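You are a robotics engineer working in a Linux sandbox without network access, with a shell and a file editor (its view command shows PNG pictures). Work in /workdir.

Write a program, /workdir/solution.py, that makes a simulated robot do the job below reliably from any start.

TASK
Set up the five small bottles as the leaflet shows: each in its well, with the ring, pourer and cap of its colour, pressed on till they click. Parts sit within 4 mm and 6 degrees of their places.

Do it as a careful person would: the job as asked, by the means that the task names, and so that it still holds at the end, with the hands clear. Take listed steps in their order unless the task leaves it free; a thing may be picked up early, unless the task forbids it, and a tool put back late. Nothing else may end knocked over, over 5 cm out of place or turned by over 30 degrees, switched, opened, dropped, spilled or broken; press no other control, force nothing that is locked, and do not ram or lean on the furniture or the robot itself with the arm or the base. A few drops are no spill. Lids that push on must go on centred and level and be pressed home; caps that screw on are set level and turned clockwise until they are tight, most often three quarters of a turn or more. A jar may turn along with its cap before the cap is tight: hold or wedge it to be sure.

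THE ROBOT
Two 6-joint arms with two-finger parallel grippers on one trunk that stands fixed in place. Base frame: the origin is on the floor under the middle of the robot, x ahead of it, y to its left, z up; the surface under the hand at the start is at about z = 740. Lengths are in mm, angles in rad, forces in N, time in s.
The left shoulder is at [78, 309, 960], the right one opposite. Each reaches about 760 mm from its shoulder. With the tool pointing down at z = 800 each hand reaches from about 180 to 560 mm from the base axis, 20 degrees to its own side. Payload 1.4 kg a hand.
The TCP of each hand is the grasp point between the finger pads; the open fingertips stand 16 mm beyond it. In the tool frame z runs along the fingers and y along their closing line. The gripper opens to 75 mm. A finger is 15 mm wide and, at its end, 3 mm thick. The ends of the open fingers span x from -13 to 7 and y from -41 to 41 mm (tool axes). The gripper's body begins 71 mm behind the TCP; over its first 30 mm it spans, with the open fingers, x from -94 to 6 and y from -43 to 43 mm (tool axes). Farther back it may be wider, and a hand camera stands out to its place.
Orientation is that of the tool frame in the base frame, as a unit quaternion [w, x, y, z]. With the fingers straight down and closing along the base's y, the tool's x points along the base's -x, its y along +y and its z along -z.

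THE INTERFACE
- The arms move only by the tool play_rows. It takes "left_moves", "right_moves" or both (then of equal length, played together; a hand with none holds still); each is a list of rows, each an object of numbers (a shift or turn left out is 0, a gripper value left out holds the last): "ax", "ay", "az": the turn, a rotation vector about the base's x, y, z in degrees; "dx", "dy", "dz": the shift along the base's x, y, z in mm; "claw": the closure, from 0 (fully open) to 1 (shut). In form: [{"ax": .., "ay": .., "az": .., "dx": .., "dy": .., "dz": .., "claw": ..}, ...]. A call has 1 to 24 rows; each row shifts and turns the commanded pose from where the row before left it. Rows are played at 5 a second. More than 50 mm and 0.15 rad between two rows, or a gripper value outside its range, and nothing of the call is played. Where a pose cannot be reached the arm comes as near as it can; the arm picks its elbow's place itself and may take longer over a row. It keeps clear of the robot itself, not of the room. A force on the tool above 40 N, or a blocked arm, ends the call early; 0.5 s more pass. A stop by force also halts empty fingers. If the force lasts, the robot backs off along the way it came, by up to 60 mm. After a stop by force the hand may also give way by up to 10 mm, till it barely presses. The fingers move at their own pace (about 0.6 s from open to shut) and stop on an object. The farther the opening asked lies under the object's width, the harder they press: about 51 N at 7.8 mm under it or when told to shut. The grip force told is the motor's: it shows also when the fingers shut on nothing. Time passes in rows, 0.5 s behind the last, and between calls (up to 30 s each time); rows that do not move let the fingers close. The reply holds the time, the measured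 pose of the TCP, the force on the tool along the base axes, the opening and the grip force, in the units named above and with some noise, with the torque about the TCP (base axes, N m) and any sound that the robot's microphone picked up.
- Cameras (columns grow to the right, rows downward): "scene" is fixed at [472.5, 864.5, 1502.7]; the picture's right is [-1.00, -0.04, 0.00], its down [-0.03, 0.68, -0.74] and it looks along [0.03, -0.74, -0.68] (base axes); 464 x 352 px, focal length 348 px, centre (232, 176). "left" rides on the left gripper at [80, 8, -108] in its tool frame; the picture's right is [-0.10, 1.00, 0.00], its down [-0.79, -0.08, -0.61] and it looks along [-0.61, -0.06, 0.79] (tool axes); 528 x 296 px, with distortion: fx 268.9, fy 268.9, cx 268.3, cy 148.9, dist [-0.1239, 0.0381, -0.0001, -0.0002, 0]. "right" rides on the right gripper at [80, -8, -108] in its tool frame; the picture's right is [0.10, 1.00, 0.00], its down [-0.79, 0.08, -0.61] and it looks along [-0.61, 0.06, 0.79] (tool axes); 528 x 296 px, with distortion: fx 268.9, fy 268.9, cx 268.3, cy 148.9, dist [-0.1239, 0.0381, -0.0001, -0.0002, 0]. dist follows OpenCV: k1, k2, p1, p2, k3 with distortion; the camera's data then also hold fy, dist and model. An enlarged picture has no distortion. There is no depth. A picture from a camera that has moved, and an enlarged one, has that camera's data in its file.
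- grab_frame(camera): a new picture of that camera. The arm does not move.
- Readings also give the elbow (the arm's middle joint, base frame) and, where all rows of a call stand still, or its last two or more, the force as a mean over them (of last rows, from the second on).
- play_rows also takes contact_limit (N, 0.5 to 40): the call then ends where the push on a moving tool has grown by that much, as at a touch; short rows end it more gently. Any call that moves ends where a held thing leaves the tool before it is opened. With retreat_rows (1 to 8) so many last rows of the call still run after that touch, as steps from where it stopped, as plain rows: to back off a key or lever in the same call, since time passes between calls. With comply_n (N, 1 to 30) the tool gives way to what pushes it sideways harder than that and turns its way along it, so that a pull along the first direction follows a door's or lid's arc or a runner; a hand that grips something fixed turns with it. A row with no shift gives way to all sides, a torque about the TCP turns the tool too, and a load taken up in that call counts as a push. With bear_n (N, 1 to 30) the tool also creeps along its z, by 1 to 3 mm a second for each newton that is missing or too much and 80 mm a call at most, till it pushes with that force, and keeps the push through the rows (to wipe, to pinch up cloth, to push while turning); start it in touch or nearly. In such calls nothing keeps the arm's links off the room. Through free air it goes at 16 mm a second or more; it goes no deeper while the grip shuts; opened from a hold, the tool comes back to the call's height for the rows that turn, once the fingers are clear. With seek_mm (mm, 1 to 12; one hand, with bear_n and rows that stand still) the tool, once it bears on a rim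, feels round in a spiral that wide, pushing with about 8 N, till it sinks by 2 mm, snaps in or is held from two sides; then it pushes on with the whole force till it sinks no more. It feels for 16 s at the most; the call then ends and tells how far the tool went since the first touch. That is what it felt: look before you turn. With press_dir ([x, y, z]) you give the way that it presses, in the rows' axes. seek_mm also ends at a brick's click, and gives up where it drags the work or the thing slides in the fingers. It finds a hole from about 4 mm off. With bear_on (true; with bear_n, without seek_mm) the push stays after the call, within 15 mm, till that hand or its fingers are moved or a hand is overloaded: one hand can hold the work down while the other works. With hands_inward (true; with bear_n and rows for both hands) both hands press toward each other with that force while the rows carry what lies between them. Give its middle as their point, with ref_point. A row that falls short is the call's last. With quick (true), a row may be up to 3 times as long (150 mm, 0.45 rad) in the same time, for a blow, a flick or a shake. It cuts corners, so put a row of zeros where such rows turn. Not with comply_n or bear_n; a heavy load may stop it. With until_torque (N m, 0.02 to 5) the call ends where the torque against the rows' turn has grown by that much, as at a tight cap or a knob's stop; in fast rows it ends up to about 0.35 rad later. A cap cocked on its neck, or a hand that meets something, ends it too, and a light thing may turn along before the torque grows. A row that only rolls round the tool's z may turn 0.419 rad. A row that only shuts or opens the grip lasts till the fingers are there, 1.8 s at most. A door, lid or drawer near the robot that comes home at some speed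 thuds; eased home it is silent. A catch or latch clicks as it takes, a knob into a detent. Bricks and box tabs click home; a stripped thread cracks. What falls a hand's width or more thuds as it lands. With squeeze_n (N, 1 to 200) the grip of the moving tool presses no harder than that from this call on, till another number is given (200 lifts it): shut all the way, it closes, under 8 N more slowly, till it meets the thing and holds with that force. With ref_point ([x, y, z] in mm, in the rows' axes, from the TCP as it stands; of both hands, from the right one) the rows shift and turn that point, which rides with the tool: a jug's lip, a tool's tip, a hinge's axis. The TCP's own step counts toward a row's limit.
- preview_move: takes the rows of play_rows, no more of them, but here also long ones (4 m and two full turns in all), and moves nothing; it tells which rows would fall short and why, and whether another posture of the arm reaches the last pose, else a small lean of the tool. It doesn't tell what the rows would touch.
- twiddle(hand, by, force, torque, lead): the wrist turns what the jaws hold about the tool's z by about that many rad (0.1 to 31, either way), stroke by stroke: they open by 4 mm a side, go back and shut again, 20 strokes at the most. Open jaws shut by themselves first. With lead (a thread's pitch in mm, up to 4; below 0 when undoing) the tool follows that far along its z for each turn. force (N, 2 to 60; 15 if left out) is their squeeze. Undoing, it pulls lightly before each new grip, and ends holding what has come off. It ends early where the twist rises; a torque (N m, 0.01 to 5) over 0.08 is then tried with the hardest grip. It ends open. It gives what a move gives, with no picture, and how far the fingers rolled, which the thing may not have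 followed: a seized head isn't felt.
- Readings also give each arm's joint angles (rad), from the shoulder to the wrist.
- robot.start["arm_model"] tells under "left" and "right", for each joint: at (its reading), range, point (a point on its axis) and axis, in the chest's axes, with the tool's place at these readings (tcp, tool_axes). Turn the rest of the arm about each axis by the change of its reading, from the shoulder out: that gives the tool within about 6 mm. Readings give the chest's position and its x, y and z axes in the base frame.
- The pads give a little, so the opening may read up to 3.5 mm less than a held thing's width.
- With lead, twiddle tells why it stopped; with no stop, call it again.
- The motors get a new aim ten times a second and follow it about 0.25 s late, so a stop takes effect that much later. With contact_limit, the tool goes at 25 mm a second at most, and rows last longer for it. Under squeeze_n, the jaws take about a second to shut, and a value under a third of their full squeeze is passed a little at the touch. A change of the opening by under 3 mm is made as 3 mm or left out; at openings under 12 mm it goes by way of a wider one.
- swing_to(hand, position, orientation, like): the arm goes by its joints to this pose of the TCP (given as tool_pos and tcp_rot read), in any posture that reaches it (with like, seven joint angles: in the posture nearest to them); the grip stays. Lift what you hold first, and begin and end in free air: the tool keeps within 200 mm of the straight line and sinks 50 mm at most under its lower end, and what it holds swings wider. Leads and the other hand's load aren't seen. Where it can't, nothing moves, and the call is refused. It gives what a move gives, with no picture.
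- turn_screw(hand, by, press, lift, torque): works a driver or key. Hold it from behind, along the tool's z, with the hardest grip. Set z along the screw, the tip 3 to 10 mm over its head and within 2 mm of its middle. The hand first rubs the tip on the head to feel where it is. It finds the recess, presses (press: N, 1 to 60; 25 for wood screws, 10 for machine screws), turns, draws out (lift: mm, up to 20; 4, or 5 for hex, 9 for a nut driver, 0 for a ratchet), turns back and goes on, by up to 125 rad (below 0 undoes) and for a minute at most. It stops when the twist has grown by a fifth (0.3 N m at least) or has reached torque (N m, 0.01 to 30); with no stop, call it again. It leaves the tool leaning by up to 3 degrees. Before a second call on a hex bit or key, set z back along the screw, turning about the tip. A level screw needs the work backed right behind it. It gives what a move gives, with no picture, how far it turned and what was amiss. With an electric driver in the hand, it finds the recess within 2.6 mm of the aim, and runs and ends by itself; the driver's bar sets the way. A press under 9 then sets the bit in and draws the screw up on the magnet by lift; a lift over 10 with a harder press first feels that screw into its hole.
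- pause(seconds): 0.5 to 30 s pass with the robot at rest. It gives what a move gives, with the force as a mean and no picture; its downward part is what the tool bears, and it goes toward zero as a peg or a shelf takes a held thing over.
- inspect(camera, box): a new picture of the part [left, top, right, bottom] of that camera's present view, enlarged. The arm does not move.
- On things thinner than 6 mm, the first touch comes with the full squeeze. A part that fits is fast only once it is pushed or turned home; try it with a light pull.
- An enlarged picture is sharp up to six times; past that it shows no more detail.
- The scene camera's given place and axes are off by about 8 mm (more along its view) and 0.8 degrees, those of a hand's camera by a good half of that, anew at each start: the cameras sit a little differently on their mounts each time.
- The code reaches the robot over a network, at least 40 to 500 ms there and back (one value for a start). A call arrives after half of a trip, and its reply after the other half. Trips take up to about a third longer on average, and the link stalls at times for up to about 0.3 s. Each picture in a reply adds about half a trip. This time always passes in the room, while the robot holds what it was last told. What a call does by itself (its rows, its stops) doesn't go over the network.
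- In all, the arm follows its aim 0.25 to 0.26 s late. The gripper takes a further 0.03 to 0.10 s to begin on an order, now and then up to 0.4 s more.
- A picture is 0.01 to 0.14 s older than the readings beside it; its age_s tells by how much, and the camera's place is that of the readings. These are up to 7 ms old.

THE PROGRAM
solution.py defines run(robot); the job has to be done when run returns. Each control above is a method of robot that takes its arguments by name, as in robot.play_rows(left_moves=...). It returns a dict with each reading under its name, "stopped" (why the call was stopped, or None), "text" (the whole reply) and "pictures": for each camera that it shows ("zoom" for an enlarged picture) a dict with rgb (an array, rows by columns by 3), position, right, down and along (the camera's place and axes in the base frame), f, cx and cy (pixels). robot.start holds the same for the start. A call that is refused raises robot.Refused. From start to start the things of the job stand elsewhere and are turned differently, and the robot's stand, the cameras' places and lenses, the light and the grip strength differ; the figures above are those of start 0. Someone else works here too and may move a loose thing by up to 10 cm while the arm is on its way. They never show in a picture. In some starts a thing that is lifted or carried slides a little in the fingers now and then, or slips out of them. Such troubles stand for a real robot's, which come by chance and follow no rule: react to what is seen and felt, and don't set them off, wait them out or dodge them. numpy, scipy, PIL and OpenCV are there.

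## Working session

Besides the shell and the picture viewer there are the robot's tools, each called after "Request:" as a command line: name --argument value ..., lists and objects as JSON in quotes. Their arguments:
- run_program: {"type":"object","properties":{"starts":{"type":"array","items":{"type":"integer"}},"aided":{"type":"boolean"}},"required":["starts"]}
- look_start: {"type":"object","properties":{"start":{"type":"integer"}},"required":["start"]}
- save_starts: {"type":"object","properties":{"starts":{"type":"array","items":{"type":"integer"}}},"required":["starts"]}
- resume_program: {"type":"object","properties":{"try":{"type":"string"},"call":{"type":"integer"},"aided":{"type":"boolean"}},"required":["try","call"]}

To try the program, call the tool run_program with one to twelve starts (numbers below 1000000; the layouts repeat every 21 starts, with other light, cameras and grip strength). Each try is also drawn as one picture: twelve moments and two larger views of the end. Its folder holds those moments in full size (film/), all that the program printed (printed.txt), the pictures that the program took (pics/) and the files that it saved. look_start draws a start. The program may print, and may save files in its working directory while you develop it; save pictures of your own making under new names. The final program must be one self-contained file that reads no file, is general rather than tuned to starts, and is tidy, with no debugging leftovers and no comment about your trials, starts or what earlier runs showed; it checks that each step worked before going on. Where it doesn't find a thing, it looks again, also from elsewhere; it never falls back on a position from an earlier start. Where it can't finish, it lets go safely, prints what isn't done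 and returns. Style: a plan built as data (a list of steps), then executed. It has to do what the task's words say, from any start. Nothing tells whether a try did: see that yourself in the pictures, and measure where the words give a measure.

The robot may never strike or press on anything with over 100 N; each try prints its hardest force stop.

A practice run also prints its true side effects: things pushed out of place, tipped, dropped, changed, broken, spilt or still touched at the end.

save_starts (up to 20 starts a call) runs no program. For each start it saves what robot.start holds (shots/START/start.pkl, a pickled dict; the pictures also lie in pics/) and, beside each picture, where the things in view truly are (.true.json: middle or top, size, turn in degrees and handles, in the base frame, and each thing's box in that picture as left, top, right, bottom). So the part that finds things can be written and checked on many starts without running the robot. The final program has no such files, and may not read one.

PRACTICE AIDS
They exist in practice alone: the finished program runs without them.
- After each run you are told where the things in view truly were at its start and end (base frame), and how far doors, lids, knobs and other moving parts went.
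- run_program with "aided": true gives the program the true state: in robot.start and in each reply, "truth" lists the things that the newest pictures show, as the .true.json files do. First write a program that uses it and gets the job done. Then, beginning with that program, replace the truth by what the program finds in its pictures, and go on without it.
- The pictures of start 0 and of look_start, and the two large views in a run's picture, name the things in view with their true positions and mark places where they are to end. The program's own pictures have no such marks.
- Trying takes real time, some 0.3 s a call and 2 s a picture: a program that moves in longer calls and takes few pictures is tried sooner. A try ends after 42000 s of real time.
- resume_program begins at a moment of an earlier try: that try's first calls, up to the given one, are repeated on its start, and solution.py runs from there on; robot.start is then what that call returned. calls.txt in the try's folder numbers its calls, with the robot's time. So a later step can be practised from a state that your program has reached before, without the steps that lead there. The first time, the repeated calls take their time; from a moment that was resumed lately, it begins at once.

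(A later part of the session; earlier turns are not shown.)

```bash
cd /workdir && cat src/e_planning.py
```

```text
# ---------------------------------------------------------------- room to move


def finger_balls():
    balls = []
    for z, count in ((14.3, 3), (9, 3), (2, 3), (-7, 3), (-18, 4), (-31, 4), (-46, 5), (-63, 6)):
        radius, heel = np.interp(z, (-71, 16), (8, 1.7)), np.interp(z, (-71, 0, 16), (-94, -13, -2))
        balls += [(x, radius, z, radius) for x in np.linspace(heel + radius, 7 - radius, count)]
    return np.array(balls)


# The hand as balls (x, y, z, radius) in the tool's frame.
FINGER = finger_balls()
PALM = np.array([(x, y, -86, 15) for x in (-79, -56, -32, -9) for y in (-28, 0, 28)]
                + [(x, y, -76, 5) for x in (-89, -44, 1) for y in (-38, 38)]
                + [(-44, 0, -125, 34), (-44, 0, -166, 38), (25, 0, -115, 14), (55, 0, -120, 14)])
MARGIN = 22.0


def hand_balls(arm, gap):
    finger = FINGER + (0, gap / 2, 0, 0)
    return np.vstack([finger, finger * (1, -1, 1, 1), PALM, (92, 9 * arm.side, -124, 22)])


def part_balls(fit):
    across = triad(fit.axis, (0.31, 0.53, 0.79))
    circle = np.outer(np.cos(FAN[::9]), across[:, 1]) + np.outer(np.sin(FAN[::9]), across[:, 2])
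    points = np.vstack([fit.origin + height * fit.axis + (radius - 1) * circle for low, high, radius in SHAPES[fit.kind].solid
                        for height in np.linspace(low + 1, high - 1, 2 + int((high - low) / 25))])
    return np.c_[points, np.ones(len(points))]


def climb(q, top):
    """Postures that raise the wrist straight up to a height above the shoulder, drawing in where it must."""
    out, high = wrist_place(q)
    limit, steps = max(500, np.hypot(out, high) - 0.1), [q]
    for height in np.linspace(high, top, 2 + int((top - high) / 40))[1:]:
        shoulder, elbow = shoulder_and_elbow(min(out, np.sqrt(limit ** 2 - height ** 2)), height)
        pitch = np.clip(q[1:4].sum() - shoulder - elbow, JOINT_MIN[3], max(JOINT_MAX[3] - 0.04, q[3]))
        steps.append(np.r_[q[0], shoulder, elbow, pitch, q[4:]])
    return steps


class Space:
    """The furniture as boxes and the parts as cylinders."""

    def __init__(self, scene, things):
        self.boxes = [(inverse(frame), np.array(low, float), np.array(high, float)) for frame, low, high in (
            (scene.rack, (-190, -67, -26), (190, 37, 0)), (scene.rack, (-210, -30, -26), (210, 0, -20)),
            (scene.block, (-120, -24, -28), (120, 24, 0)), (np.eye(4), (-80, -440, 805), (174, 440, 880)),
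            (scene.leaflet @ pose(rot_x(-25 * DEG), 0), (-220, -5, -50), (220, 150, 305)))]
        columns = [(arm_foot(side), UP, -40, 90, 50) for side in SIDES.values()]
        solids = columns + [(fit.origin, fit.axis, *solid) for fit in things for solid in SHAPES[fit.kind].solid]
        origins, self.axes, low, high, self.radii = map(np.array, zip(*solids))
        self.centres, self.halves = origins + self.axes * (low + high)[:, None] / 2, (high - low) / 2

    def distance(self, points):
        """From each point to the nearest thing but the table, as far as it matters."""
        reach = (self.halves + self.radii + 80)[:, None]
        near = np.all((self.centres > points.min(0) - reach) & (self.centres < points.max(0) + reach), axis=1)
        offsets = points[:, None] - self.centres[near]
        along = np.einsum('pck,ck->pc', offsets, self.axes[near])
        out = np.sqrt(np.maximum(np.einsum('pck,pck->pc', offsets, offsets) - along ** 2, 0)) - self.radii[near]
        along = np.abs(along) - self.halves[near]
        result = (np.hypot(np.maximum(out, 0), np.maximum(along, 0)) + np.minimum(np.maximum(out, along), 0)).min(1, initial=200)
        for frame, low, high in self.boxes:
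            local = apply(frame, points)
            beyond = np.maximum(low - local, local - high)
            result = np.minimum(result, np.linalg.norm(np.maximum(beyond, 0), axis=1) + np.minimum(beyond.max(1), 0))
        return result

    def room(self, arm, postures, gap, held=None):
        """How far the arm, its hand and what that holds are from everything, at each posture."""
        balls = hand_balls(arm, gap) if held is None else np.vstack([hand_balls(arm, gap), part_balls(held)])
        radii = np.r_[balls[:, 3], 42, 38, 38, 38, 39, 34]
        allowance = np.where(radii < 2, 6.0, 0.0)       # Fingertips have to come close to the table.
        points = []
        for q in postures:
            _, (_, _, elbow, wrist, knuckle, _), axes = chain(arm.side, q + arm.build.numbers[Build.ZEROS])
            motor = knuckle + 65 * arm.side * axes[4]
            links = np.vstack([np.linspace(wrist, elbow, 5)[:4], motor, 0.6 * motor + 0.4 * wrist])
            points.append(np.vstack([apply(arm.tool_at(q), balls[:, :3]), apply(arm.build.base, links)]))
        points = np.array(points)
        distances = self.distance(points.reshape(-1, 3)).reshape(len(points), -1)
        return (np.minimum(distances, points[..., 2] - TABLE + allowance) - radii).min(1)

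    def route(self, arm, goal):
        """Postures that take the arm to a goal: directly, or else over the things, no higher than needed."""
        found, base = [], max(wrist_place(arm.q)[1], wrist_place(goal)[1])
        for top in [None] + [top for top in base + np.array([0, 25, 50, 80, 115, 155, 200, 250]) if top < 460]:
            corners = [arm.q, goal] if top is None else climb(arm.q, top) + climb(goal, top)[::-1]
            path = np.vstack([corners[0]] + [np.linspace(a, b, 2 + int(np.abs(b - a).max() / 0.035))[1:]
                                             for a, b in zip(corners, corners[1:])])
            steps = np.r_[0, np.linalg.norm(np.diff([chain(arm.side, q)[0][:3, 3] for q in path], axis=0), axis=1)]
            gone, room = np.cumsum(steps), self.room(arm, path, arm.gap, arm.held)
            wanted = np.minimum(MARGIN, np.minimum(room[0] + 0.25 * gone, room[-1] + 0.25 * (gone[-1] - gone))) - 1
            if room.min() > min(room[0], room[-1], 3) - 1:
                found.append((np.maximum(wanted - room, 0) ** 2 @ steps + 0.5 * gone[-1], len(found), path[1:]))
                if np.all(room >= wanted):
                    break
        if not found:
            raise Trouble(f'the {arm.name} arm has no free way')
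        return min(found)[2]


# ---------------------------------------------------------------- ways to hold a part

@dataclass(frozen=True)
class Grip:
    kind: str
    slant: float        # degrees from the part's axis to the hand; 0 is from above, under 0 is back to front
    height: float       # where on that axis the pads bear
    width: float
    cost: float = 0.0
    fits: bool = False  # whether the part can be put in its place like this
    depth: float = 7.0  # how far beyond the TCP the axis passes
    endwise: int = 0    # 1 or -1 if the pads bear on its ends instead

    @property
    def held(self):
        axis = np.array([0.0, self.endwise, 0] if self.endwise else [-np.sin(self.slant * DEG), 0, -np.cos(self.slant * DEG)])
        return Fit(self.kind, self.depth * UP - self.height * axis, axis)


def off_flange(slant):
    """How far from a pourer's flange the pads have to bear so that the fingers stay clear of it."""
    return 2.3 + 7 * abs(np.sin(slant * DEG)) + 10 * abs(np.cos(slant * DEG))


GRIPS = ([Grip('bottle', slant, 144, 24, abs(slant - 50) / 30, True, 4) for slant in (30, 40, 50, 60, 70, 80)]
         + [Grip('bottle', slant, 68, 50, 3, depth=2) for slant in (57, 90, 120, 135, -45, -60, -75, -90, -120)]
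         + [Grip('ring', slant, 12.5, 37.4, abs(slant - 35) / 40, slant >= 20) for slant in (-35, -20, 0, 10, 20, 30, 40, 48)]
         + [Grip('ring', slant, 12, 37.4, 3, True) for slant in (62, 80)]
         + [Grip('pourer', slant, 4 + off_flange(slant), 21.6, cost, slant < 100, depth) for slant, cost, depth in (
             (25, 1, 9), (40, 1, 8), (74, 0.4, 8), (81, 0, 7), (90, 0.4, 7), (98, 1, 8), (108, 0.5, 8), (128, 1.5, 10.5))]
         + [Grip('pourer', slant, -1.5 - off_flange(slant), 16.4, cost, depth=8) for slant, cost in (
             (-60, 1), (-80, 0.6), (-108, 0.5), (-130, 0.6), (135, 2), (152, 2.5))]
         + [Grip('pourer', slant, 25, 9.5, 3, depth=12) for slant in (108, 128)]
         + [Grip('cap', slant, 19, 16.8, cost, 0 < slant < 100, depth) for slant, cost, depth in (
             (25, 1, 7), (40, 1, 7), (62, 0.4, 10), (72, 0, 10), (82, 0.2, 10), (92, 0.8, 10), (112, 0.4, 11), (130, 1, 12),
             (137, 2, 13), (-45, 2, 13), (-55, 1, 12), (-72, 0.4, 11), (-92, 0.3, 10), (-116, 0.4, 10))]
         + [Grip('cap', 0, 15.5, 31, cost, False, depth, way) for cost, depth in ((0.8, 11), (2.5, 14)) for way in (1, -1)])


@dataclass(frozen=True)
class Seat:
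    """How a part goes into its place. Heights are those of its origin."""
    height: float       # when it is home
    mouth: float        # when it first meets the well or the bottle
    guide: str          # the part below, by which it is lined up
    stand_off: tuple    # how far back and how far down the hand has to be to see that guide
    lean: float = 0.0   # towards the arm, so that one edge goes in first
    offset: float = 0.0 # outwards, at the first touch
    width: float = 0.0  # where it is gripped to be pressed home, if it has to be
    clear: float = 0.0  # how high above its origin the fingertips then end


SEATS = {'bottle': Seat(WELL_FLOOR, RACK_TOP, None, (0, 0), -9 * DEG, -2.5),
         'ring': Seat(871.5, 899.5, 'bottle', (70, 0), 8 * DEG, -1.5),
         'pourer': Seat(899.5, 919.5, 'ring', (48, 18), width=21.6, clear=7),
         'cap': Seat(916.5, 940.5, 'pourer', (40, 14), width=16.8, clear=12)}
WEIGHTS = {'bottle': 3.5}
RELAY_COST, DRAG_COST = 4.0, 18.0
DODGES = {'ring': 2.5, 'cap': 4.5}      # how far off its middle a part may be taken to keep clear of something
APPROACH = 32.0


def tool_for(held, origin, axis, side):
    """The tool pose that puts a held part at this origin and axis, with the fingers closing along side."""
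    turn = triad(axis, side) @ triad(held.axis, (0, 1, 0)).T
    return pose(turn, origin - turn @ held.origin)


def strain(q):
    """How awkward a posture is: stretched, twisted, or near the end of a joint's range."""
    slack = np.minimum(q - JOINT_MIN, JOINT_MAX - q).min()
    return (max(norm(wrist_place(q)) - 480, 0) / 20) ** 2 + (q[4] - np.pi / 2) ** 2 + 0.15 * q[5] ** 2 + max(0.15 - slack, 0) * 8


def squeeze(room, wanted=8.0):
    return np.inf if room < -0.5 else (max(wanted - room, 0) / 4) ** 2


@dataclass
class Hold:
    """A hand at a part, for taking it or for leaving it."""
    cost: float
    arm: Arm = None
    tool: np.ndarray = None
    gap: float = None
    held: Fit = None            # the part in the tool's frame
    grip: Grip = None
    end: np.ndarray = None      # where the tool goes, and along which heading, if it drags the part
    course: int = None

    def __bool__(self):
        return bool(np.isfinite(self.cost))


def cheapest(holds):
    return min(holds, key=lambda hold: hold.cost, default=Hold(np.inf))


def tools_at(arm, held, fit, pivot, loose):
    """Yields (cost, tool) for the ways to hold a part as given. If loose, a lying part may
    also be met a little askew, about the pivot's height; closing the fingers puts it right."""
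    if abs(fit.axis[2]) > 0.75:
        azimuth = heading(fit.origin - arm_foot(arm.side))
        for turn in np.arange(-135, 136, 15) * DEG:
            yield 0.0, tool_for(held, fit.origin, fit.axis, level(azimuth + turn + np.pi / 2))
        return
    point = fit.origin + pivot * fit.axis
    if abs(held.axis[1]) > 0.7:
        for skew, tilt in itertools.product((0, 9, -9, 18, -18) if loose else (0,), (-20, 0, 15, 28, 38, 44, 49)):
            turn = tool_axes(heading(fit.axis) + skew * DEG - np.sign(held.axis[1]) * np.pi / 2, tilt * DEG)
            yield 2.5 * (skew / 18) ** 2, pose(turn, point - turn @ (held.origin + pivot * held.axis))
        return
    skews = (0, 18, -18, 34, -34) if loose and fit.kind != 'bottle' else (0,)
    depth = (held.origin + pivot * held.axis)[2]
    for skew, lean, sign in itertools.product(skews, (0, 10, -10) + (20, -20, 30, -30) * loose, (1, -1)):
        axis = rot_z(skew * DEG) @ fit.axis
        tool = tool_for(held, point - pivot * axis, axis, rot(axis * lean * DEG) @ np.cross(UP, axis) * sign)
        if tool[2, 2] < -0.5 and (not lean or depth + abs(lean) / 5 < 14.5):
            yield 2.5 * (skew / 18) ** 2 + abs(lean) / 6, backed(tool, abs(lean) / 5)


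def before(arm, tool):
    """From where a hand comes to a part: along its fingers or, if that stretches the arm, by the shoulder alone."""
    q = arm.solve(tool, 0.0)
    return arm.tool_at(arm.lowered(q, -APPROACH)) if q is not None and stretched(q) else backed(tool, APPROACH)


def best_hold(space, arm, held, fit, width, pivot, loose=False, near=None, limit=np.inf):
    """The best way for a hand to come to a part, or to leave it, with its fingers open."""
    best, dodge = Hold(np.inf), DODGES.get(fit.kind, 0) * loose
    options = [(cost + 0.8 * bool(shift), shift, tool) for cost, tool in tools_at(arm, held, fit, pivot, loose)
               for shift in sorted({0, dodge, -dodge}) if near is None or angle(tool[:3, 1], near[:3, 1]) < 1]
    for cost, shift, tool in sorted(options, key=lambda option: option[0]):
        if cost >= min(best.cost, limit):
            break
        tool = shifted(tool, shift * unit(np.cross(tool[:3, 1], UP)))
        q = arm.solve(tool)
        if q is None or cost + strain(q) >= min(best.cost, limit):
            continue
        postures = [q] + [arm.solve(between(tool, before(arm, tool), share), 0.01) for share in (0.4, 1)]
        sitting = replace(held, origin=apply(inverse(tool), fit.origin + pivot * fit.axis) - pivot * held.axis)
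        plays = [(44, 0)] * (stretched(q) and width < 30 and fit.kind == 'bottle') + [(18, 0), (11, 0.3), (6.5, 1)]
        for play, narrow in plays if all(p is not None for p in postures) else ():
            room = space.room(arm, postures, width + play).min()
            best = cheapest([best, Hold(cost + strain(q) + narrow + squeeze(room, 6), arm, tool, width + play, sitting)])
            if room > 6 or room < -1 - play / 3:
                break
    return best


def leaning(arm, tool, origin, lean):
    """A tool pose turned about a point so that what is upright leans towards the arm."""
    turn = rot(np.cross(level(heading(apply(tool, (-44, 0, -166.3)) - arm_foot(arm.side))), UP) * lean)
    return pose(turn, origin - turn @ origin) @ tool


class Planner:
    """Chooses hands, grips and resting places for one part, among the other things."""

    def __init__(self, scene, key, early=False):
        self.scene, self.key, self.seat = scene, key, SEATS[key[0]]
        self.space = scene.space(key)
        self.later = scene.outlook(key) if early else self.space
        self.place = scene.place(key)
        self.grips = [grip for grip in GRIPS if grip.kind == key[0]]
        self.seatings = {}

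    def hover(self, arm, tool, origin, height):
        """The tool's pose before the part goes in, from its pose with the part at home at origin."""
        outward = level(heading(origin - arm_foot(arm.side)))
        lift = self.seat.mouth - self.seat.height + height
        return shifted(leaning(arm, tool, origin, self.seat.lean), lift * UP + self.seat.offset * outward)

    def standing_off(self, hover, outward):
        back, down = self.seat.stand_off
        return shifted(hover, -back * outward - down * UP)

    def seating(self, arm, held, width):
        """The best way for a hand that holds the part like this to put it in its place."""
        origin, holds = self.place.origin, []
        azimuth = heading(origin - arm_foot(arm.side))
        for turn in np.array([0, 12, -12, 24, -24, 36, -36]) * DEG:
            tool = tool_for(held, origin, UP, level(azimuth + turn + np.pi / 2))
            hover = self.hover(arm, tool, origin, 12)
            postures = [arm.solve(frame, 0.04) for frame in (
                tool, backed(tool, APPROACH), hover, self.standing_off(hover, level(azimuth)))]
            if all(q is not None for q in postures):
                cost = max(map(strain, postures)) + 2 * turn ** 2
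                if cost < cheapest(holds).cost:
                    room = self.later.room(arm, postures, width + 14).min()
                    eye = apply(arm.tool_at(postures[3]), arm.camera_in_tool[:3, 3])
                    view = self.later.distance(np.linspace(eye, origin + 55 * unit(eye - origin), 8)).min()
                    cost += squeeze(room, 10) + max(18 - view, 0) / 8 * bool(self.seat.guide)
                    holds.append(Hold(cost, arm, tool, width + 14))
        return cheapest(holds)

    def grasp(self, arm, grip, fit, space=None, **options):
        hold = best_hold(space or self.space, arm, grip.held, fit, grip.width, grip.height, **options)
        return replace(hold, cost=hold.cost + grip.cost + self.scene.failures[self.key, arm, grip] ** 2, grip=grip)

    def direct(self, fit, space=None):
        """The best grasp from which the part can go straight to its place."""
        best = Hold(np.inf)
        for arm, grip in itertools.product(self.scene.arms, sorted(self.grips, key=lambda grip: grip.cost)):
            if grip.fits and grip.cost < best.cost:
                if (arm, grip) not in self.seatings:
                    self.seatings[arm, grip] = self.seating(arm, grip.held, grip.width).cost
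                extra = self.seatings[arm, grip]
                if extra + grip.cost < best.cost:
                    hold = self.grasp(arm, grip, fit, space, limit=best.cost - extra - grip.cost)
                    best = cheapest([best, replace(hold, cost=hold.cost + extra)])
        return best

    def grasps(self, fit, space=None):
        """All grasps of the part, best first."""
        holds = [self.grasp(arm, grip, fit, space, loose=True) for arm in self.scene.arms for grip in self.grips]
        return sorted(filter(None, holds), key=lambda hold: hold.cost)

    @cached_property
    def stages(self):
        """Free places on the table, each with the part resting there and what fitting it from there costs."""
        kind, (xs, ys, edge) = self.key[0], self.scene.table.T
        spots = np.c_[xs, ys, np.full(len(xs), TABLE + 10)]
        free = np.minimum(self.space.distance(spots), self.later.distance(spots))
        need = {'bottle': 25, 'ring': 19, 'pourer': 35, 'cap': 16}[kind]
        costs = (np.maximum(need + 35 - free, 0) / 16) ** 2 + (np.maximum(need + 65 - edge, 0) / 22) ** 2
        costs[(free < need + 8) | (edge < need + 20)] = np.inf
        reach = np.array([np.linalg.norm(spots[:, :2] - arm_foot(arm.side)[:2], axis=1) for arm in self.scene.arms])
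        handy, shared = ((reach - 380) / 110) ** 2, ((reach.max(0) - 400).clip(0) / 110) ** 2
        chosen = []
        for count, order in ((7, costs + handy.min(0) + shared), (10, costs + handy[0]), (13, costs + handy[1])):
            for index in np.argsort(order):
                if len(chosen) < count and np.isfinite(order[index]) and all(norm(spots[index] - spots[k]) > 55 for k in chosen):
                    chosen.append(index)
        stages, turns = [], np.array([0, 35, -35, 70, -70, 105, -105, 140, -140, 180]) * DEG
        for (lift, rise), index in itertools.product(SHAPES[kind].rests[:2 if kind == 'bottle' else 1], chosen):
            for turn in turns[:1 if rise == 90 else None] + heading(spots[index] - arm_foot(1)):
                fit = Fit(kind, spots[index], level(turn), rest=(TABLE + lift, rise * DEG)).rested(spots[index])
                cost = costs[index]
                if (kind, rise) == ('bottle', 0):
                    balls = part_balls(fit)[:, :3]
                    cost += 3 + squeeze(min(self.space.distance(balls).min(), min(map(self.scene.inland, balls[::8])) - 50), 15)
                stages.append([cost, fit, None])
        return stages

    def staging(self, arm, held, width):
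        """The best place for a hand to leave the part so that it can be fitted from there: (hold, resting part)."""
        best, resting = Hold(np.inf), None
        for stage in self.stages:
            cost, fit, onward = stage
            if cost >= best.cost:
                continue
            if fit.kind == 'pourer' and 0 < -held.axis[0] < -1.3 * held.axis[2]:
                lift, rise = SHAPES['pourer'].rests[1]
                fit = replace(fit, rest=(TABLE + lift, rise * DEG)).rested(fit.middle)
            hold = best_hold(self.space, arm, held, fit, width, SHAPES[fit.kind].middle, limit=best.cost - cost)
            if hold.cost + cost < best.cost:
                if onward is None:
                    onward = stage[2] = min(self.direct(stage[1], self.later).cost, 3 * RELAY_COST)
                if hold.cost + cost + onward < best.cost:
                    best, resting = replace(hold, cost=hold.cost + cost + onward), fit
        return best, resting

    def anyhow(self, arm, held, width):
        """Like staging(), for a part that is held too oddly to be laid down as it would rest."""
        ways, balls = [(Hold(np.inf), None)], np.vstack([part_balls(held), hand_balls(arm, width)])
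        for (cost, fit, _), tilt in itertools.product(self.stages[::3], range(-20, 61, 10)):
            turn = tool_axes(heading(fit.middle - arm_foot(arm.side)), tilt * DEG)
            height = TABLE + 1 - (balls[:, :3] @ turn[2] - balls[:, 3]).min()
            tool = pose(turn, np.r_[(fit.middle - turn @ held.middle)[:2], height])
            q = arm.solve(tool)
            if q is not None and arm.solve(backed(tool, APPROACH)) is not None:
                cost += 10 + apply(tool, held.middle)[2] - TABLE + squeeze(self.space.room(arm, [q], width + 18)[0], 6)
                ways.append((Hold(cost, arm, tool, width + 18), fit))
        return min(ways, key=lambda way: way[0].cost)

    def relay(self, fit, limit=np.inf):
        """The best grasp for moving the part to a better place first."""
        best = Hold(np.inf)
        for hold in self.grasps(fit)[:6]:
            if hold.cost < min(best.cost, limit):
                way = hold.arm, hold.grip.held, hold.grip.width
                onward = (self.staging(*way)[0] or self.anyhow(*way)[0]).cost
                best = cheapest([best, replace(hold, cost=hold.cost + onward)])
        return best

    def dragging(self, fit, space=None):
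        """The best way to draw a part to a better place with the fingertips, set into it or behind it."""
        space, best, options = space or self.space, Hold(np.inf), []
        tip, balls = np.array([2.5, 0, 16]), part_balls(fit)[:, :3]
        hollow = fit.kind == 'ring' and abs(fit.axis[2]) > 0.9
        gap = 8.0 * hollow      # Shutting the fingers afterwards frees them, should they wedge.
        if fit.kind == 'bottle' and abs(fit.axis[2]) > 0.9 or balls[:, 2].min() > TABLE + 4:
            return best
        for arm, course, length in itertools.product(self.scene.arms, range(0, 360, 20), (45, 80, 120)):
            way, foot = level(course * DEG), arm_foot(arm.side)
            goal = fit.middle + length * way
            track = [space.distance(balls + share * length * way).min() for share in (0.15, 0.3, 0.5, 0.75, 1)]
            cost = squeeze(min(track) + 2, 10) / 2 + max(25 - track[-1], 0) / 8 + (max(norm((goal - foot)[:2]) - 600, 0) / 45) ** 2 \
                + 2 * self.scene.failures[self.key, arm, course] + squeeze(self.scene.inland(goal) - 35, 20)
            behind = 0 if hollow else ((fit.middle - balls) @ way).max() + 5
            options += [(cost + short / 3 + tilt / 30, arm, course, length * way, behind - short, tilt)
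                        for short in (0, 5, 10) for tilt in (0, 15, 30, 38, 44, 49, 53, 57, 60, 63) if np.isfinite(cost)]
        for cost, arm, course, pull, behind, tilt in sorted(options, key=lambda option: option[0]):
            if cost >= best.cost:
                break
            point = np.r_[(fit.middle - behind * unit(pull))[:2], TABLE + 8]
            azimuth = heading(point - arm_foot(arm.side))
            for roll in np.array([90, -90] + [45, -45, 0] * (tilt < 45)) * DEG:
                turn = tool_axes(azimuth, tilt * DEG, roll)
                start = pose(turn, point - turn @ tip)
                for steeper in () if arm.solve(start, 0.025) is None else (36, 26, 14, 0):
                    turn = tool_axes(azimuth, max(tilt - steeper, 0) * DEG, roll)
                    end = pose(turn, point + pull - turn @ tip)
                    postures = [arm.solve(frame, 0.02) for frame in (start, before(arm, start), between(start, end, 0.5), end)]
                    if all(q is not None for q in postures):
                        extra = squeeze(space.room(arm, postures, gap).min(), 6) + max(tilt - steeper, 0) / 15
                        best = cheapest([best, Hold(cost + extra, arm, start, gap, end=end, course=course)])
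        return best

    def effort(self, fit, space):
        """What it costs to get the part away from where it lies."""
        cost = cheapest(self.grasps(fit, space)).cost
        return cost if np.isfinite(cost) else DRAG_COST + self.dragging(fit, space).cost

    def pressing(self, fit):
        """The best hold from above for pressing the part home, with the force that the wrist allows there."""
        holds = []
        for arm, slant, turn in itertools.product(self.scene.arms, range(14, 54, 2), np.array([0, 20, -20]) * DEG):
            sine, cosine = np.sin(slant * DEG), np.cos(slant * DEG)
            grip = Grip(fit.kind, slant, self.seat.clear + 6 * cosine + 7 * sine, self.seat.width, depth=10)
            azimuth = heading(fit.origin - arm_foot(arm.side)) + turn
            tool = tool_for(grip.held, fit.origin, UP, level(azimuth + np.pi / 2))
            postures = [arm.solve(frame, 0.04) for frame in (tool, shifted(tool, 5 * UP - APPROACH * level(azimuth)))]
            if all(q is not None for q in postures):
                lever = np.abs(jacobian(arm.side, postures[0], (0, 0, grip.depth))[2, 3:]).max()
                cost = max(lever - 75, 0) / 15 + strain(postures[0]) + 0.7 * arm.parked \
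                    + self.scene.failures[self.key, arm, 'press']
                if cost < cheapest(holds).cost:
                    room = self.space.room(arm, postures, grip.width + 16).min()
                    holds.append(Hold(cost + squeeze(room, 5), arm, tool, grip.width + 16, grip.held, grip))
        return cheapest(holds)

    def viewing(self, arm, fit, tool):
        """A posture near a tool pose from which the hand's camera has a free view of the part."""
        camera, found = arm.camera_in_tool[:3, 3], []
        azimuth = heading(fit.origin - arm_foot(arm.side))
        far = 260 if fit.kind == 'bottle' else 205
        rim, shares = rim_points(fit)[::5], np.r_[0.03, 0.06, np.linspace(0.1, 0.9, 13)]
        turns = [rot(np.cross(UP, level(azimuth)) * pitch * DEG) @ tool[:3, :3] for pitch in (0, 18, -18, 36)]
        turns += [tool_axes(azimuth + yaw * DEG, tilt * DEG) for yaw in (0, 30, -30) for tilt in (-20, 0, 20, 40, 60)]
        options = [(norm(rotvec(turn @ tool[:3, :3].T)) * 2 + extra / 60 + (ray != 22) * 0.3, turn, extra, ray * DEG)
                   for turn in turns for extra in (0, 50, 110) for ray in (22, 17)]
        for cost, turn, extra, ray in sorted(options, key=lambda option: option[0]):
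            if found and cost > min(found)[0]:
                break
            spot = camera * (1, 0, 1) + (far + extra) * np.array([-np.sin(ray), 0, np.cos(ray)])
            frame = pose(turn, fit.middle - turn @ spot)
            q = arm.solve(frame)
            room = -np.inf if q is None else min(self.space.room(arm, [q], FULL_GAP)[0],
                                                 Space(self.scene, [fit]).room(arm, [q], FULL_GAP)[0])
            if room > 8:
                eye = apply(frame, camera)
                sight = self.space.distance((rim + shares[:, None, None] * (eye - rim)).reshape(-1, 3)).reshape(len(shares), -1)
                hidden = np.mean(np.any(sight < 12 * shares[:, None], axis=0))
                flat = max(turn[2] @ unit(spot - camera) + 0.4, 0) if fit.origin[2] < 800 else 0
                again = sum(angle(eye - fit.middle, missed) < 0.35 for missed in self.scene.missed[self.key])
                cost += 7 * hidden + 2 * again + 3 * flat + squeeze(room, 20) / 3 + 0.3 * strain(q) + 3 * stretched(q)
                found.append((cost, len(found), q))
        if not found:
            raise Trouble(f'the {arm.name} hand can get no view of it')
        return min(found)[2]
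```

```bash
cd /workdir && cat src/f_skills.py src/g_job.py
```

```text
# ---------------------------------------------------------------- handling the parts

# Where to try again, outwards and to the left, when a part has not gone in: with a guide to go by, and without.
OFFSETS = ((0, 0), (0, 0), (2, 0), (-2, 0), (0, 2), (0, -2))
WIDE_OFFSETS = ((0, 0), (2.5, 0), (-2.5, 0), (0, 2.5), (0, -2.5), (5, 0), (-5, 0))
WRIST_TORQUE = 3300.0       # N mm


class Worker:
    def __init__(self, robot):
        self.robot = robot
        self.arms = [Arm(robot, name) for name in SIDES]
        self.scene = Scene(self.arms)
        self.carried = None     # (arm, key, grip)
        self.clicked = set()
        self.setbacks = (Trouble, robot.Refused, ValueError, cv2.error)     # The last two come of useless pictures.

    # ---- getting about

    def travel(self, arm, goal):
        """Brings an arm to a posture, with the other one parked."""
        if goal is None:
            raise Trouble(f'the {arm.name} arm does not reach there')
        for other in self.arms:
            if other is not arm and not other.parked:
                other.follow(self.scene.space().route(other, PARK), 45)
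        arm.follow(self.scene.space().route(arm, goal), 45 if arm.held is None else 25)

    def lift(self, arm, height):
        arm.follow(climb(arm.q, wrist_place(arm.q)[1] + height)[1:], 15)

    def face(self, planner, arm, fit, tool):
        self.travel(arm, planner.viewing(arm, fit, tool))
        arm.restart()
        arm.set_gap(FULL_GAP)

    # ---- finding

    def survey(self):
        """Finds the furniture and the parts; each new attempt looks from other places."""
        turns = (0, 7, -7, 13)
        attempt = self.scene.failures['survey']
        if attempt >= len(turns):
            raise Blocked('the job is nowhere to be seen')
        self.scene.failures['survey'] += 1
        self.scene.survey(SURVEY + np.eye(6)[0] * turns[attempt] * DEG)

    def find(self, key):
        """Looks for a missing part from one place after another, beginning with those that show where it last was."""
        scene = self.scene
        if key in scene.things:
            return

        def distance(view):
            camera = view[0].tool_at(view[1]) @ view[0].camera_in_tool
            ray = scene.lost[key].middle - camera[:3, 3] if key in scene.lost else UP
            return angle(ray, rot(-0.3 * camera[:3, 0]) @ camera[:3, 2]) + norm(ray) / 500

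        for change in np.array([(0, 0, 0, 0, 0, 0), (8, 14, -16, -8, 0, 0)]) * DEG if scene.failures[key, 'search'] < 5 else ():
            for arm, q in sorted(itertools.product(self.arms, SURVEY + change), key=distance):
                if scene.space().room(arm, [q], FULL_GAP)[0] > 12:
                    self.travel(arm, q)
                    arm.set_gap(FULL_GAP)
                    scene.add_missing(enlargements(Picture(arm), key[1:]))
                    if key in scene.things:
                        return
        scene.failures[key, 'search'] += 1
        raise Blocked('it is nowhere to be seen')

    def look(self, planner, arm, tool):
        """Measures a loose part from close by, once it has come to rest."""
        scene, key = self.scene, planner.key
        self.face(planner, arm, scene.things[key], tool)
        for tolerance in (4, 0.8, 0.8, 0.8, 0.8, 0.8):
            fit, last = scene.measure(arm, key), scene.things[key]
            if fit is None:
                scene.lose(key)
                scene.add_missing(enlargements(Picture(arm), key[1:]))
                raise Moved('it is not where it was')
            scene.note(key, fit)
            if norm(fit.middle - last.middle) < tolerance:
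                break
            self.robot.pause(seconds=0.7)
        scene.watch_bottles(arm)
        return fit

    def last_look(self, arm, key):
        """Makes sure that a part still lies before the fingers; where they hide it, that is doubted only once.

        Gives how far the hand has to aim beside it: along the closing line or, if stretched, in any direction."""
        scene, known = self.scene, self.scene.things[key]
        if not arm.lens.shows(arm.lens.pixels(arm.tool @ arm.camera_in_tool, known.middle), -20):
            return np.zeros(3)
        scale = 3 if stretched(arm.q) else 1
        fit = refind(close_up(arm, [known], 1 + scale / 2), key[1], known, scale * np.array([3, 3, 2]), 0.05, 0.02,
                     7 * scale, scene.beside(key))
        if fit and fit.convincing and norm(fit.middle - known.middle) < 8 * scale:
            drift, across = (fit.middle - known.middle) * (fit.misfit < 0.3), arm.tool[:3, 1]
            return drift if stretched(arm.q) and norm(drift) > 3.5 else across * (across @ drift)
        if not scene.failures[key, 'hidden']:
            scene.failures[key, 'hidden'] = 1
            raise Moved('it is not before the fingers')
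        return np.zeros(3)

    def check_held(self, picture=None, beside=(), slack=1.0):
        """Makes sure that the part is still in the fingers, and measures how it sits there."""
        arm, (_, colour), grip = self.carried
        if not self.holding():
            raise Trouble('it has slipped out of the fingers')
        guess = arm.held.moved(arm.tool)
        picture = picture or close_up(arm, [guess])
        fits = []
        for slide, loose in ((0, 1), (0, 4), (6, 1), (12, 2)):
            for turn in FAN[::12] if slide else FAN[:1]:
                start = arm.held.moved(shifted(arm.tool, slide * arm.tool[:3, :3] @ (np.cos(turn), 0, np.sin(turn))))
                fit = refind(picture, colour, start, 2.5, 0.01, 0.05 * slack * loose, 6 + loose, beside,
                             across=arm.tool[:3, 1], pivot=grip.height)
                if fit and fit.convincing:
                    fits.append((fit.merit * (1 - 0.018 * norm(fit.middle - guess.middle)), len(fits), fit))
            if fits and max(fits)[2].misfit < 0.3 and max(fits)[0] > 0.75 * arm.held.merit:
                break
        if fits:
            arm.held = max(fits)[2].moved(inverse(arm.tool))

    def holding(self):
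        arm, _, grip = self.carried
        return arm.gap > 0.55 * grip.width

    # ---- taking and leaving

    def approach(self, hold, key):
        """Brings a hand to just before a part and corrects the hold by a last look; gives the pose reached."""
        arm, start = hold.arm, before(hold.arm, hold.tool)
        arm.set_gap(hold.gap)
        self.travel(arm, arm.solve(start, 0.0))
        drift = self.last_look(arm, key)
        hold.tool, start = shifted(hold.tool, drift), shifted(start, drift)
        if norm(drift) > 3.5:
            arm.line(start, 10)
        return start

    def reach(self, arm, tool, start):
        """Takes the open fingers to a part from a pose before it."""
        for goal, speed, tolerance in ((between(tool, start, 0.35), 12, 1.5), (tool, 6, 1.3)):
            arm.line(goal, speed)
            arm.settle(goal, tolerance)

    def pick(self, planner, planned, loose):
        arm, key, grip = planned.arm, planner.key, planned.grip
        fit = self.look(planner, arm, planned.tool)
        hold = planner.grasp(arm, grip, fit, self.scene.space(key), loose=loose, near=planned.tool)
        if hold.cost > planned.cost + 2:
            self.scene.failures[key, arm, grip] += 0.5
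            raise Moved('it lies differently now')
        start = self.approach(hold, key)
        self.scene.failures[key, arm, grip] += 1
        self.reach(arm, hold.tool, start)
        arm.set_gap(0)
        if not (0.55 * grip.width < arm.gap < grip.width + 14 if loose else abs(arm.gap + 0.4 - grip.width) < 2.5):
            arm.set_gap(hold.gap)
            arm.line(start)
            raise Trouble('the fingers did not close on it as they should')
        arm.held = hold.held.moved(inverse(arm.tool) @ hold.tool)
        if not grip.endwise:
            arm.held = Fit(key[0], arm.held.origin * (1, 0, 1), unit(arm.held.axis * (1, 0, 1)))
        self.carried = arm, key, grip
        del self.scene.things[key]
        if not loose:
            self.check_held(beside=self.scene.beside(key), slack=0.2 if abs(fit.axis[2]) > 0.9 else 0.6)
        arm.weight = WEIGHTS.get(key[0], 0.0)
        self.lift(arm, 32)
        if not self.holding():
            raise Trouble('it has slipped out of the fingers')

    def release(self, gap, resting):
        arm, key, _ = self.carried
        arm.set_gap(gap)
        arm.held, arm.weight, self.carried = None, 0.0, None
        self.scene.note(key, resting)
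        arm.line(backed(arm.tool, APPROACH))

    def put_down(self, planner):
        """Leaves the carried part on the table where it can best be taken from."""
        arm, _, grip = self.carried
        neat = planner.staging(arm, arm.held, grip.width)
        hold, resting = neat if neat[0] else planner.anyhow(arm, arm.held, grip.width)
        if not hold:
            raise Trouble('there is no room to put it down')
        self.travel(arm, arm.solve(shifted(hold.tool, 25 * UP), 0.0))
        if neat[0] and not grip.endwise:
            arm.rest()
            self.check_held()
            hold.tool = tool_for(arm.held, resting.origin, resting.axis, hold.tool[:3, 1])
        arm.line(shifted(hold.tool, 7 * UP), 8)
        arm.line(hold.tool, 4)
        arm.weight = 0.0
        arm.line(shifted(hold.tool, -2 * UP), 4, planar=True)
        self.release(hold.gap, resting)

    def drag(self, planner):
        """Draws a part that no hand can take to a better place, bearing lightly on it or on the table."""
        key = planner.key
        hold = planner.dragging(self.scene.things[key])
        if hold:
            fit = self.look(planner, hold.arm, hold.tool)
            hold = planner.dragging(fit)
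        if not hold:
            raise Blocked('no hand can take it')
        arm, pull = hold.arm, (apply(hold.end, (0, 0, 16)) - apply(hold.tool, (0, 0, 16))) * (1, 1, 0)
        start = self.approach(hold, key)
        self.scene.failures[key, arm, hold.course] += 1
        near = between(hold.tool, start, 0.45)
        arm.line(near, 12)
        arm.settle(near, 1.5)
        arm.line(hold.tool, 6)
        path = [arm.solve(between(hold.tool, hold.end, share), 0.0) for share in np.linspace(0, 1, 7)]
        arm.follow([arm.lowered(q, 16 if stretched(q) else 9) for q in path if q is not None], 5)
        self.scene.note(key, fit.moved(pose(np.eye(3), 0.9 * pull)))
        arm.line(shifted(arm.tool, 2 * UP), 5)
        arm.set_gap(0)
        arm.line(before(arm, arm.tool), 10)
        self.lift(arm, 20)

    # ---- fitting

    def sight(self, planner, origin):
        """Measures the carried part and its guide in one picture; gives where the part has to go."""
        arm, (_, colour), _ = self.carried
        held, below = arm.held.moved(arm.tool), (planner.seat.guide, colour)
        if planner.seat.guide is None:
            self.check_held()
            return origin
        step = (planner.seat.height - SEATS[below[0]].height) * UP
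        guess = Fit(below[0], origin - step, UP)
        picture = close_up(arm, [held, guess], 1.2)
        fit = refind(picture, colour, guess, (3, 3, 1), 0.008, 0.008, 6, self.scene.beside(below) + [held])
        guide = fit if fit and fit.convincing else guess
        self.check_held(picture, self.scene.beside(below) + [guide])
        return guide.middle - SHAPES[guide.kind].middle * UP + step

    def line_up(self, planner, origin, offset):
        """Brings the carried part to just above its place; gives that place as it is seen from here."""
        arm, seat = self.carried[0], planner.seat
        outward, across = arm.outward, np.cross(UP, arm.outward)

        def above():
            aim = origin + offset[0] * outward + offset[1] * across
            touch = arm.solve(planner.hover(arm, tool_for(arm.held, aim, UP, arm.tool[:3, 1]), aim, 0), 0.0)
            if touch is None:
                raise Trouble('it is held too awkwardly')
            return arm.tool_at(arm.lowered(touch, -8 - 25 * abs(np.sin(seat.lean))))

        for _ in range(3):
            arm.rest()
            origin = self.sight(planner, origin)
            back = planner.standing_off(above(), outward)
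            if abs((apply(back, arm.held.origin) - apply(arm.tool, arm.held.origin)) @ across) < 4:
                break
            arm.line(back, 10)
        if seat.stand_off[1]:
            arm.line(shifted(back, seat.stand_off[1] * UP), 12, planar=True)
        arm.line(above(), 12, planar=True)
        entry = arm.held.origin + min(SHAPES[arm.held.kind].solid)[0] * arm.held.axis
        arm.align(above(), entry, 0.8)
        if seat.guide and not seat.lean:
            origin = self.sight(planner, origin)
            arm.align(above(), entry, 0.8)
        return origin + offset[0] * outward

    def lower_in(self, planner, origin):
        """Lowers the carried part into its place and lets it bear there; False if it stays high."""
        arm, seat = self.carried[0], planner.seat
        home = tool_for(arm.held, origin, UP, arm.tool[:3, 1])

        def height():
            return apply(arm.tool, arm.held.origin)[2] - origin[2] + seat.height

        arm.follow([arm.lowered(arm.q, height() - seat.mouth + 10)], 4)
        if seat.lean:
            arm.line(shifted(planner.hover(arm, home, origin, -14), -1.3 * seat.offset * arm.outward), 4, planar=True)
            if height() > seat.mouth - 7:
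                return False
            arm.line(shifted(home, 6 * UP), 8, planar=True)
        weight, arm.weight = arm.weight, 0.0
        arm.line(shifted(home, -3 * UP), 5, planar=True)
        if height() < seat.mouth - 7 and not weight:
            for force in (4, 8):
                arm.push(arm.q, -force * UP, arm.held.origin)
            arm.push(arm.q, 0 * UP)
        if height() < seat.height + 7:
            return True
        arm.weight = weight
        return False

    def put_in(self, planner):
        arm, key, grip = self.carried
        origin, seat = planner.place.origin, planner.seat
        hold = planner.seating(arm, arm.held, grip.width)
        if not hold:
            raise Trouble('it cannot be put in as it is held')
        start = planner.standing_off(planner.hover(arm, hold.tool, origin, 12), level(heading(origin - arm_foot(arm.side))))
        self.travel(arm, arm.solve(start, 0.0))
        arm.sounds = ''
        for offset in OFFSETS if seat.guide else WIDE_OFFSETS:
            if self.lower_in(planner, self.line_up(planner, origin, offset)):
                break
            print(f'{named(key)} did not go in; lining it up again')
            self.lift(arm, seat.mouth + 14 - apply(arm.tool, arm.held.origin)[2])
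            arm.line(shifted(start, seat.stand_off[1] * UP), 15)
            arm.line(start, 15)
        else:
            raise Trouble('it does not go in')
        if 'snap' in arm.sounds:
            self.clicked.add(key)
        self.scene.fitted.add(key)
        self.release(hold.gap, replace(planner.place, origin=np.r_[apply(arm.tool, arm.held.origin)[:2], seat.height]))
        return hold

    def inspect(self, planner, arm, tool):
        """Makes sure that a part stands upright in its place, and gives it as seen."""
        scene, key = self.scene, planner.key
        guess = scene.things[key]
        for turn in (0, 20, -20, 40, -40):
            self.face(planner, arm, guess, pose(rot_z(turn * DEG) @ tool[:3, :3], tool[:3, 3]))
            picture = close_up(arm, [guess])
            fit = refind(picture, key[1], guess, (3, 3, 2), 0.03, 0.03, 7, scene.beside(key))
            if fit and fit.convincing and angle(fit.axis, UP) < 6 * DEG:
                miss, ray = fit.origin - planner.place.origin, unit(fit.middle - picture.camera[:3, 3])
                if norm(miss - 0.5 * ray * (ray @ miss)) < 6.5:     # A picture tells distance less exactly.
                    scene.things[key] = Fit(key[0], np.r_[fit.middle[:2], guess.origin[2]], UP)
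                    return fit
        scene.lose(key)
        self.clicked.discard(key)
        raise Trouble('it is not in its place')

    def press(self, planner):
        """Takes a part that sits on its bottle from above and presses until it clicks."""
        key, scene = planner.key, self.scene
        hold = planner.pressing(scene.things[key])
        if not hold:
            raise Trouble('no hand can get above it')
        arm = hold.arm
        scene.failures[key, arm, 'press'] += 1
        seen = self.inspect(planner, arm, hold.tool)
        ahead = level(heading(hold.tool[:3, 2]))
        origin = np.r_[seen.middle[:2], planner.seat.height + 2] + 2 * (scene.failures[key, arm, 'short'] % 3) * ahead
        tool = shifted(hold.tool, origin - apply(hold.tool, hold.grip.held.origin))
        start = shifted(tool, 3 * UP - APPROACH * ahead)
        arm.set_gap(hold.gap)
        self.travel(arm, arm.solve(start, 0.0))
        self.reach(arm, tool, start)
        arm.sounds = ''
        arm.set_gap(0)
        try:
            if abs(arm.gap + 0.4 - hold.grip.width) > 2.5:
                scene.failures[key, arm, 'short'] += 1
                raise Trouble('the fingers did not close on it as they should')
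            point, way = (0, 0, hold.grip.depth), 0.03 * arm.outward - UP
            most = min(WRIST_TORQUE / np.abs(way @ jacobian(arm.side, arm.q, point)[:3, 3:]).max(), 35)
            for force in np.linspace(8, most, 8):
                arm.push(arm.q, force * way, point)
                if 'snap' in arm.sounds:
                    self.clicked.add(key)
                    break
        finally:
            arm.push(arm.q, 0 * UP)
            arm.set_gap(hold.gap)
            arm.line(start)
        if key not in self.clicked:
            raise Trouble('it did not click')

    # ---- whole steps

    def shift(self, planner, relay):
        """Brings a part to a better place: with the given grasp or, if that is much worse, by dragging it."""
        if relay.cost > DRAG_COST and (not relay or relay.cost > DRAG_COST + planner.dragging(self.scene.things[planner.key]).cost):
            self.drag(planner)
            return False
        self.pick(planner, relay, True)
        self.put_down(planner)
        return True

    def fetch(self, key, relays):
        """Takes a part, and gives the planner if it is held for fitting; None if it was only moved."""
        scene = self.scene
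        self.find(key)
        planner, fit = Planner(scene, key), scene.things[key]
        direct, price = planner.direct(fit), RELAY_COST * (1 + relays)
        relay = planner.relay(fit, direct.cost - price) if direct.cost > price else Hold(np.inf)
        if direct.cost < min(relay.cost, DRAG_COST) + price:
            self.pick(planner, direct, False)
            return planner
        self.shift(planner, relay)

    def clear_place(self, key):
        """Takes out whatever loose part has got into a bottle's well."""
        scene = self.scene
        for other, fit in list(scene.things.items()) if key[0] == 'bottle' else ():
            if other != key and other not in scene.fitted and norm((fit.middle - scene.well(key[1]))[:2]) < 36:
                self.move_aside(other)

    def fit(self, key):
        """Puts one part in its place and, if it clicks there, presses it home."""
        relays = 0
        while key not in self.scene.fitted:
            self.clear_place(key)
            planner = self.fetch(key, relays)
            relays += 1
            if planner:
                hold = self.put_in(planner)
                if key in self.clicked or not planner.seat.width:
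                    self.inspect(planner, hold.arm, hold.tool)
            elif relays > 3:
                raise Trouble('it comes to lie no better')
        if SEATS[key[0]].width and key not in self.clicked:
            self.press(Planner(self.scene, key))

    def finished(self, key):
        return key in self.scene.fitted and (key in self.clicked or not SEATS[key[0]].width)

    def withdraw(self):
        self.travel(self.arms[0], PARK)

    def make_way(self, key):
        """Moves a part that lies in a well, or where the bottles will shut the hands out."""
        self.find(key)
        planner, fit = Planner(self.scene, key, early=True), self.scene.things[key]
        in_well = planner.later.distance(fit.middle[None])[0] < 12 and fit.origin[2] > TABLE + 20
        if in_well or planner.effort(fit, planner.later) > planner.effort(fit, Space(self.scene, [])) + 3:
            self.move_aside(key)

    def move_aside(self, key):
        for _ in range(3):
            self.find(key)
            planner = Planner(self.scene, key, early=True)
            if self.shift(planner, planner.relay(self.scene.things[key])):
                return

    def check(self, key):
        """Looks once more at a finished part, and fits it again if it has come off."""
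        self.fit(key)
        arm = min(self.arms, key=lambda arm: norm(self.scene.place(key).origin - arm_foot(arm.side)) + 150 * arm.parked)
        azimuth = heading(self.scene.place(key).origin - arm_foot(arm.side))
        self.inspect(Planner(self.scene, key), arm, pose(tool_axes(azimuth, 35 * DEG), 0))

    def free(self):
        """Lifts an arm that was hindered out of whatever it touches."""
        for arm in self.arms:
            if arm.hindered:
                with suppress(*self.setbacks):
                    if arm.held is None:
                        arm.set_gap(arm.gap + 10)
                    self.lift(arm, 45)
                arm.restart()

    def let_go(self):
        """After a trouble: leaves what is still held on the table, and frees the hand."""
        for _ in range(3):
            with suppress(*self.setbacks):
                if self.carried and not self.holding():
                    self.carried[0].weight = 0.0
                self.free()
                if self.carried and self.holding():
                    arm, key, _ = self.carried
                    arm.weight = WEIGHTS.get(key[0], 0.0)
                    self.lift(arm, 35)
                    self.put_down(Planner(self.scene, key))
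                break
        if self.carried:
            arm, key, _ = self.carried
            self.scene.lose(key, Fit(key[0], np.r_[arm.tool[:2, 3], TABLE], UP))
            arm.held, arm.weight, self.carried = None, 0.0, None
            with suppress(*self.setbacks):
                arm.set_gap(arm.gap + 20)
# ---------------------------------------------------------------- the job

PARTS = list(itertools.product(SHAPES, COLOURS))
# The leaflet's order: bottles, rings, pourers, caps. Parts that the bottles would shut in are moved before.
STAGES = [('find', ('bottle', 'ring', 'pourer', 'cap')),
          ('make_way', ('ring', 'pourer', 'cap')),
          ('fit', ('bottle',)),
          ('check', ('bottle',)),
          ('fit', ('ring',)),
          ('fit', ('pourer',)),
          ('fit', ('cap',)),
          ('check', ('cap',))]
TRIES, ROUNDS = 5, 3


@dataclass(frozen=True)
class Step:
    stage: int              # steps of one stage may be taken in any order
    action: str
    key: tuple = None       # the part that it concerns, as (kind, colour)


def named(key):
    return f'the {key[1]} {key[0]}'


def make_plan():
    steps = [Step(stage, action, key) for stage, (action, kinds) in enumerate(STAGES, 1)
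             for key in itertools.product(kinds, COLOURS)]
    return [Step(0, 'survey'), *steps, Step(len(STAGES) + 1, 'withdraw')]


def ready(worker, step):
    """Nothing is done before the table is known, and no part is fitted before those beneath it are."""
    if worker.scene.rack is None:
        return step.action == 'survey'
    if step.action not in ('fit', 'check'):
        return True
    kinds, (kind, colour) = list(SHAPES), step.key
    return all(worker.finished((below, colour)) for below in kinds[:kinds.index(kind)])


def carry_out(worker, step):
    """Tries a step until it works; False if it has to wait or be given up."""
    for _ in range(TRIES if ready(worker, step) else 0):
        try:
            getattr(worker, step.action)(*[step.key] if step.key else [])
            return True
        except worker.setbacks as trouble:
            print(f'{named(step.key) if step.key else step.action}: {trouble}')
            worker.let_go()
            if isinstance(trouble, Blocked):
                break
    return False


def execute(worker, plan):
    for _, steps in itertools.groupby(plan, key=lambda step: step.stage):
        waiting = list(steps)
        for _ in range(ROUNDS):
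            waiting = [step for step in waiting if not carry_out(worker, step)]


def run(robot):
    worker = Worker(robot)
    execute(worker, make_plan())
    undone = [named(key) for key in PARTS if not worker.finished(key)]
    print('Not done: ' + ', '.join(undone) if undone else 'All five bottles are set up.')
```

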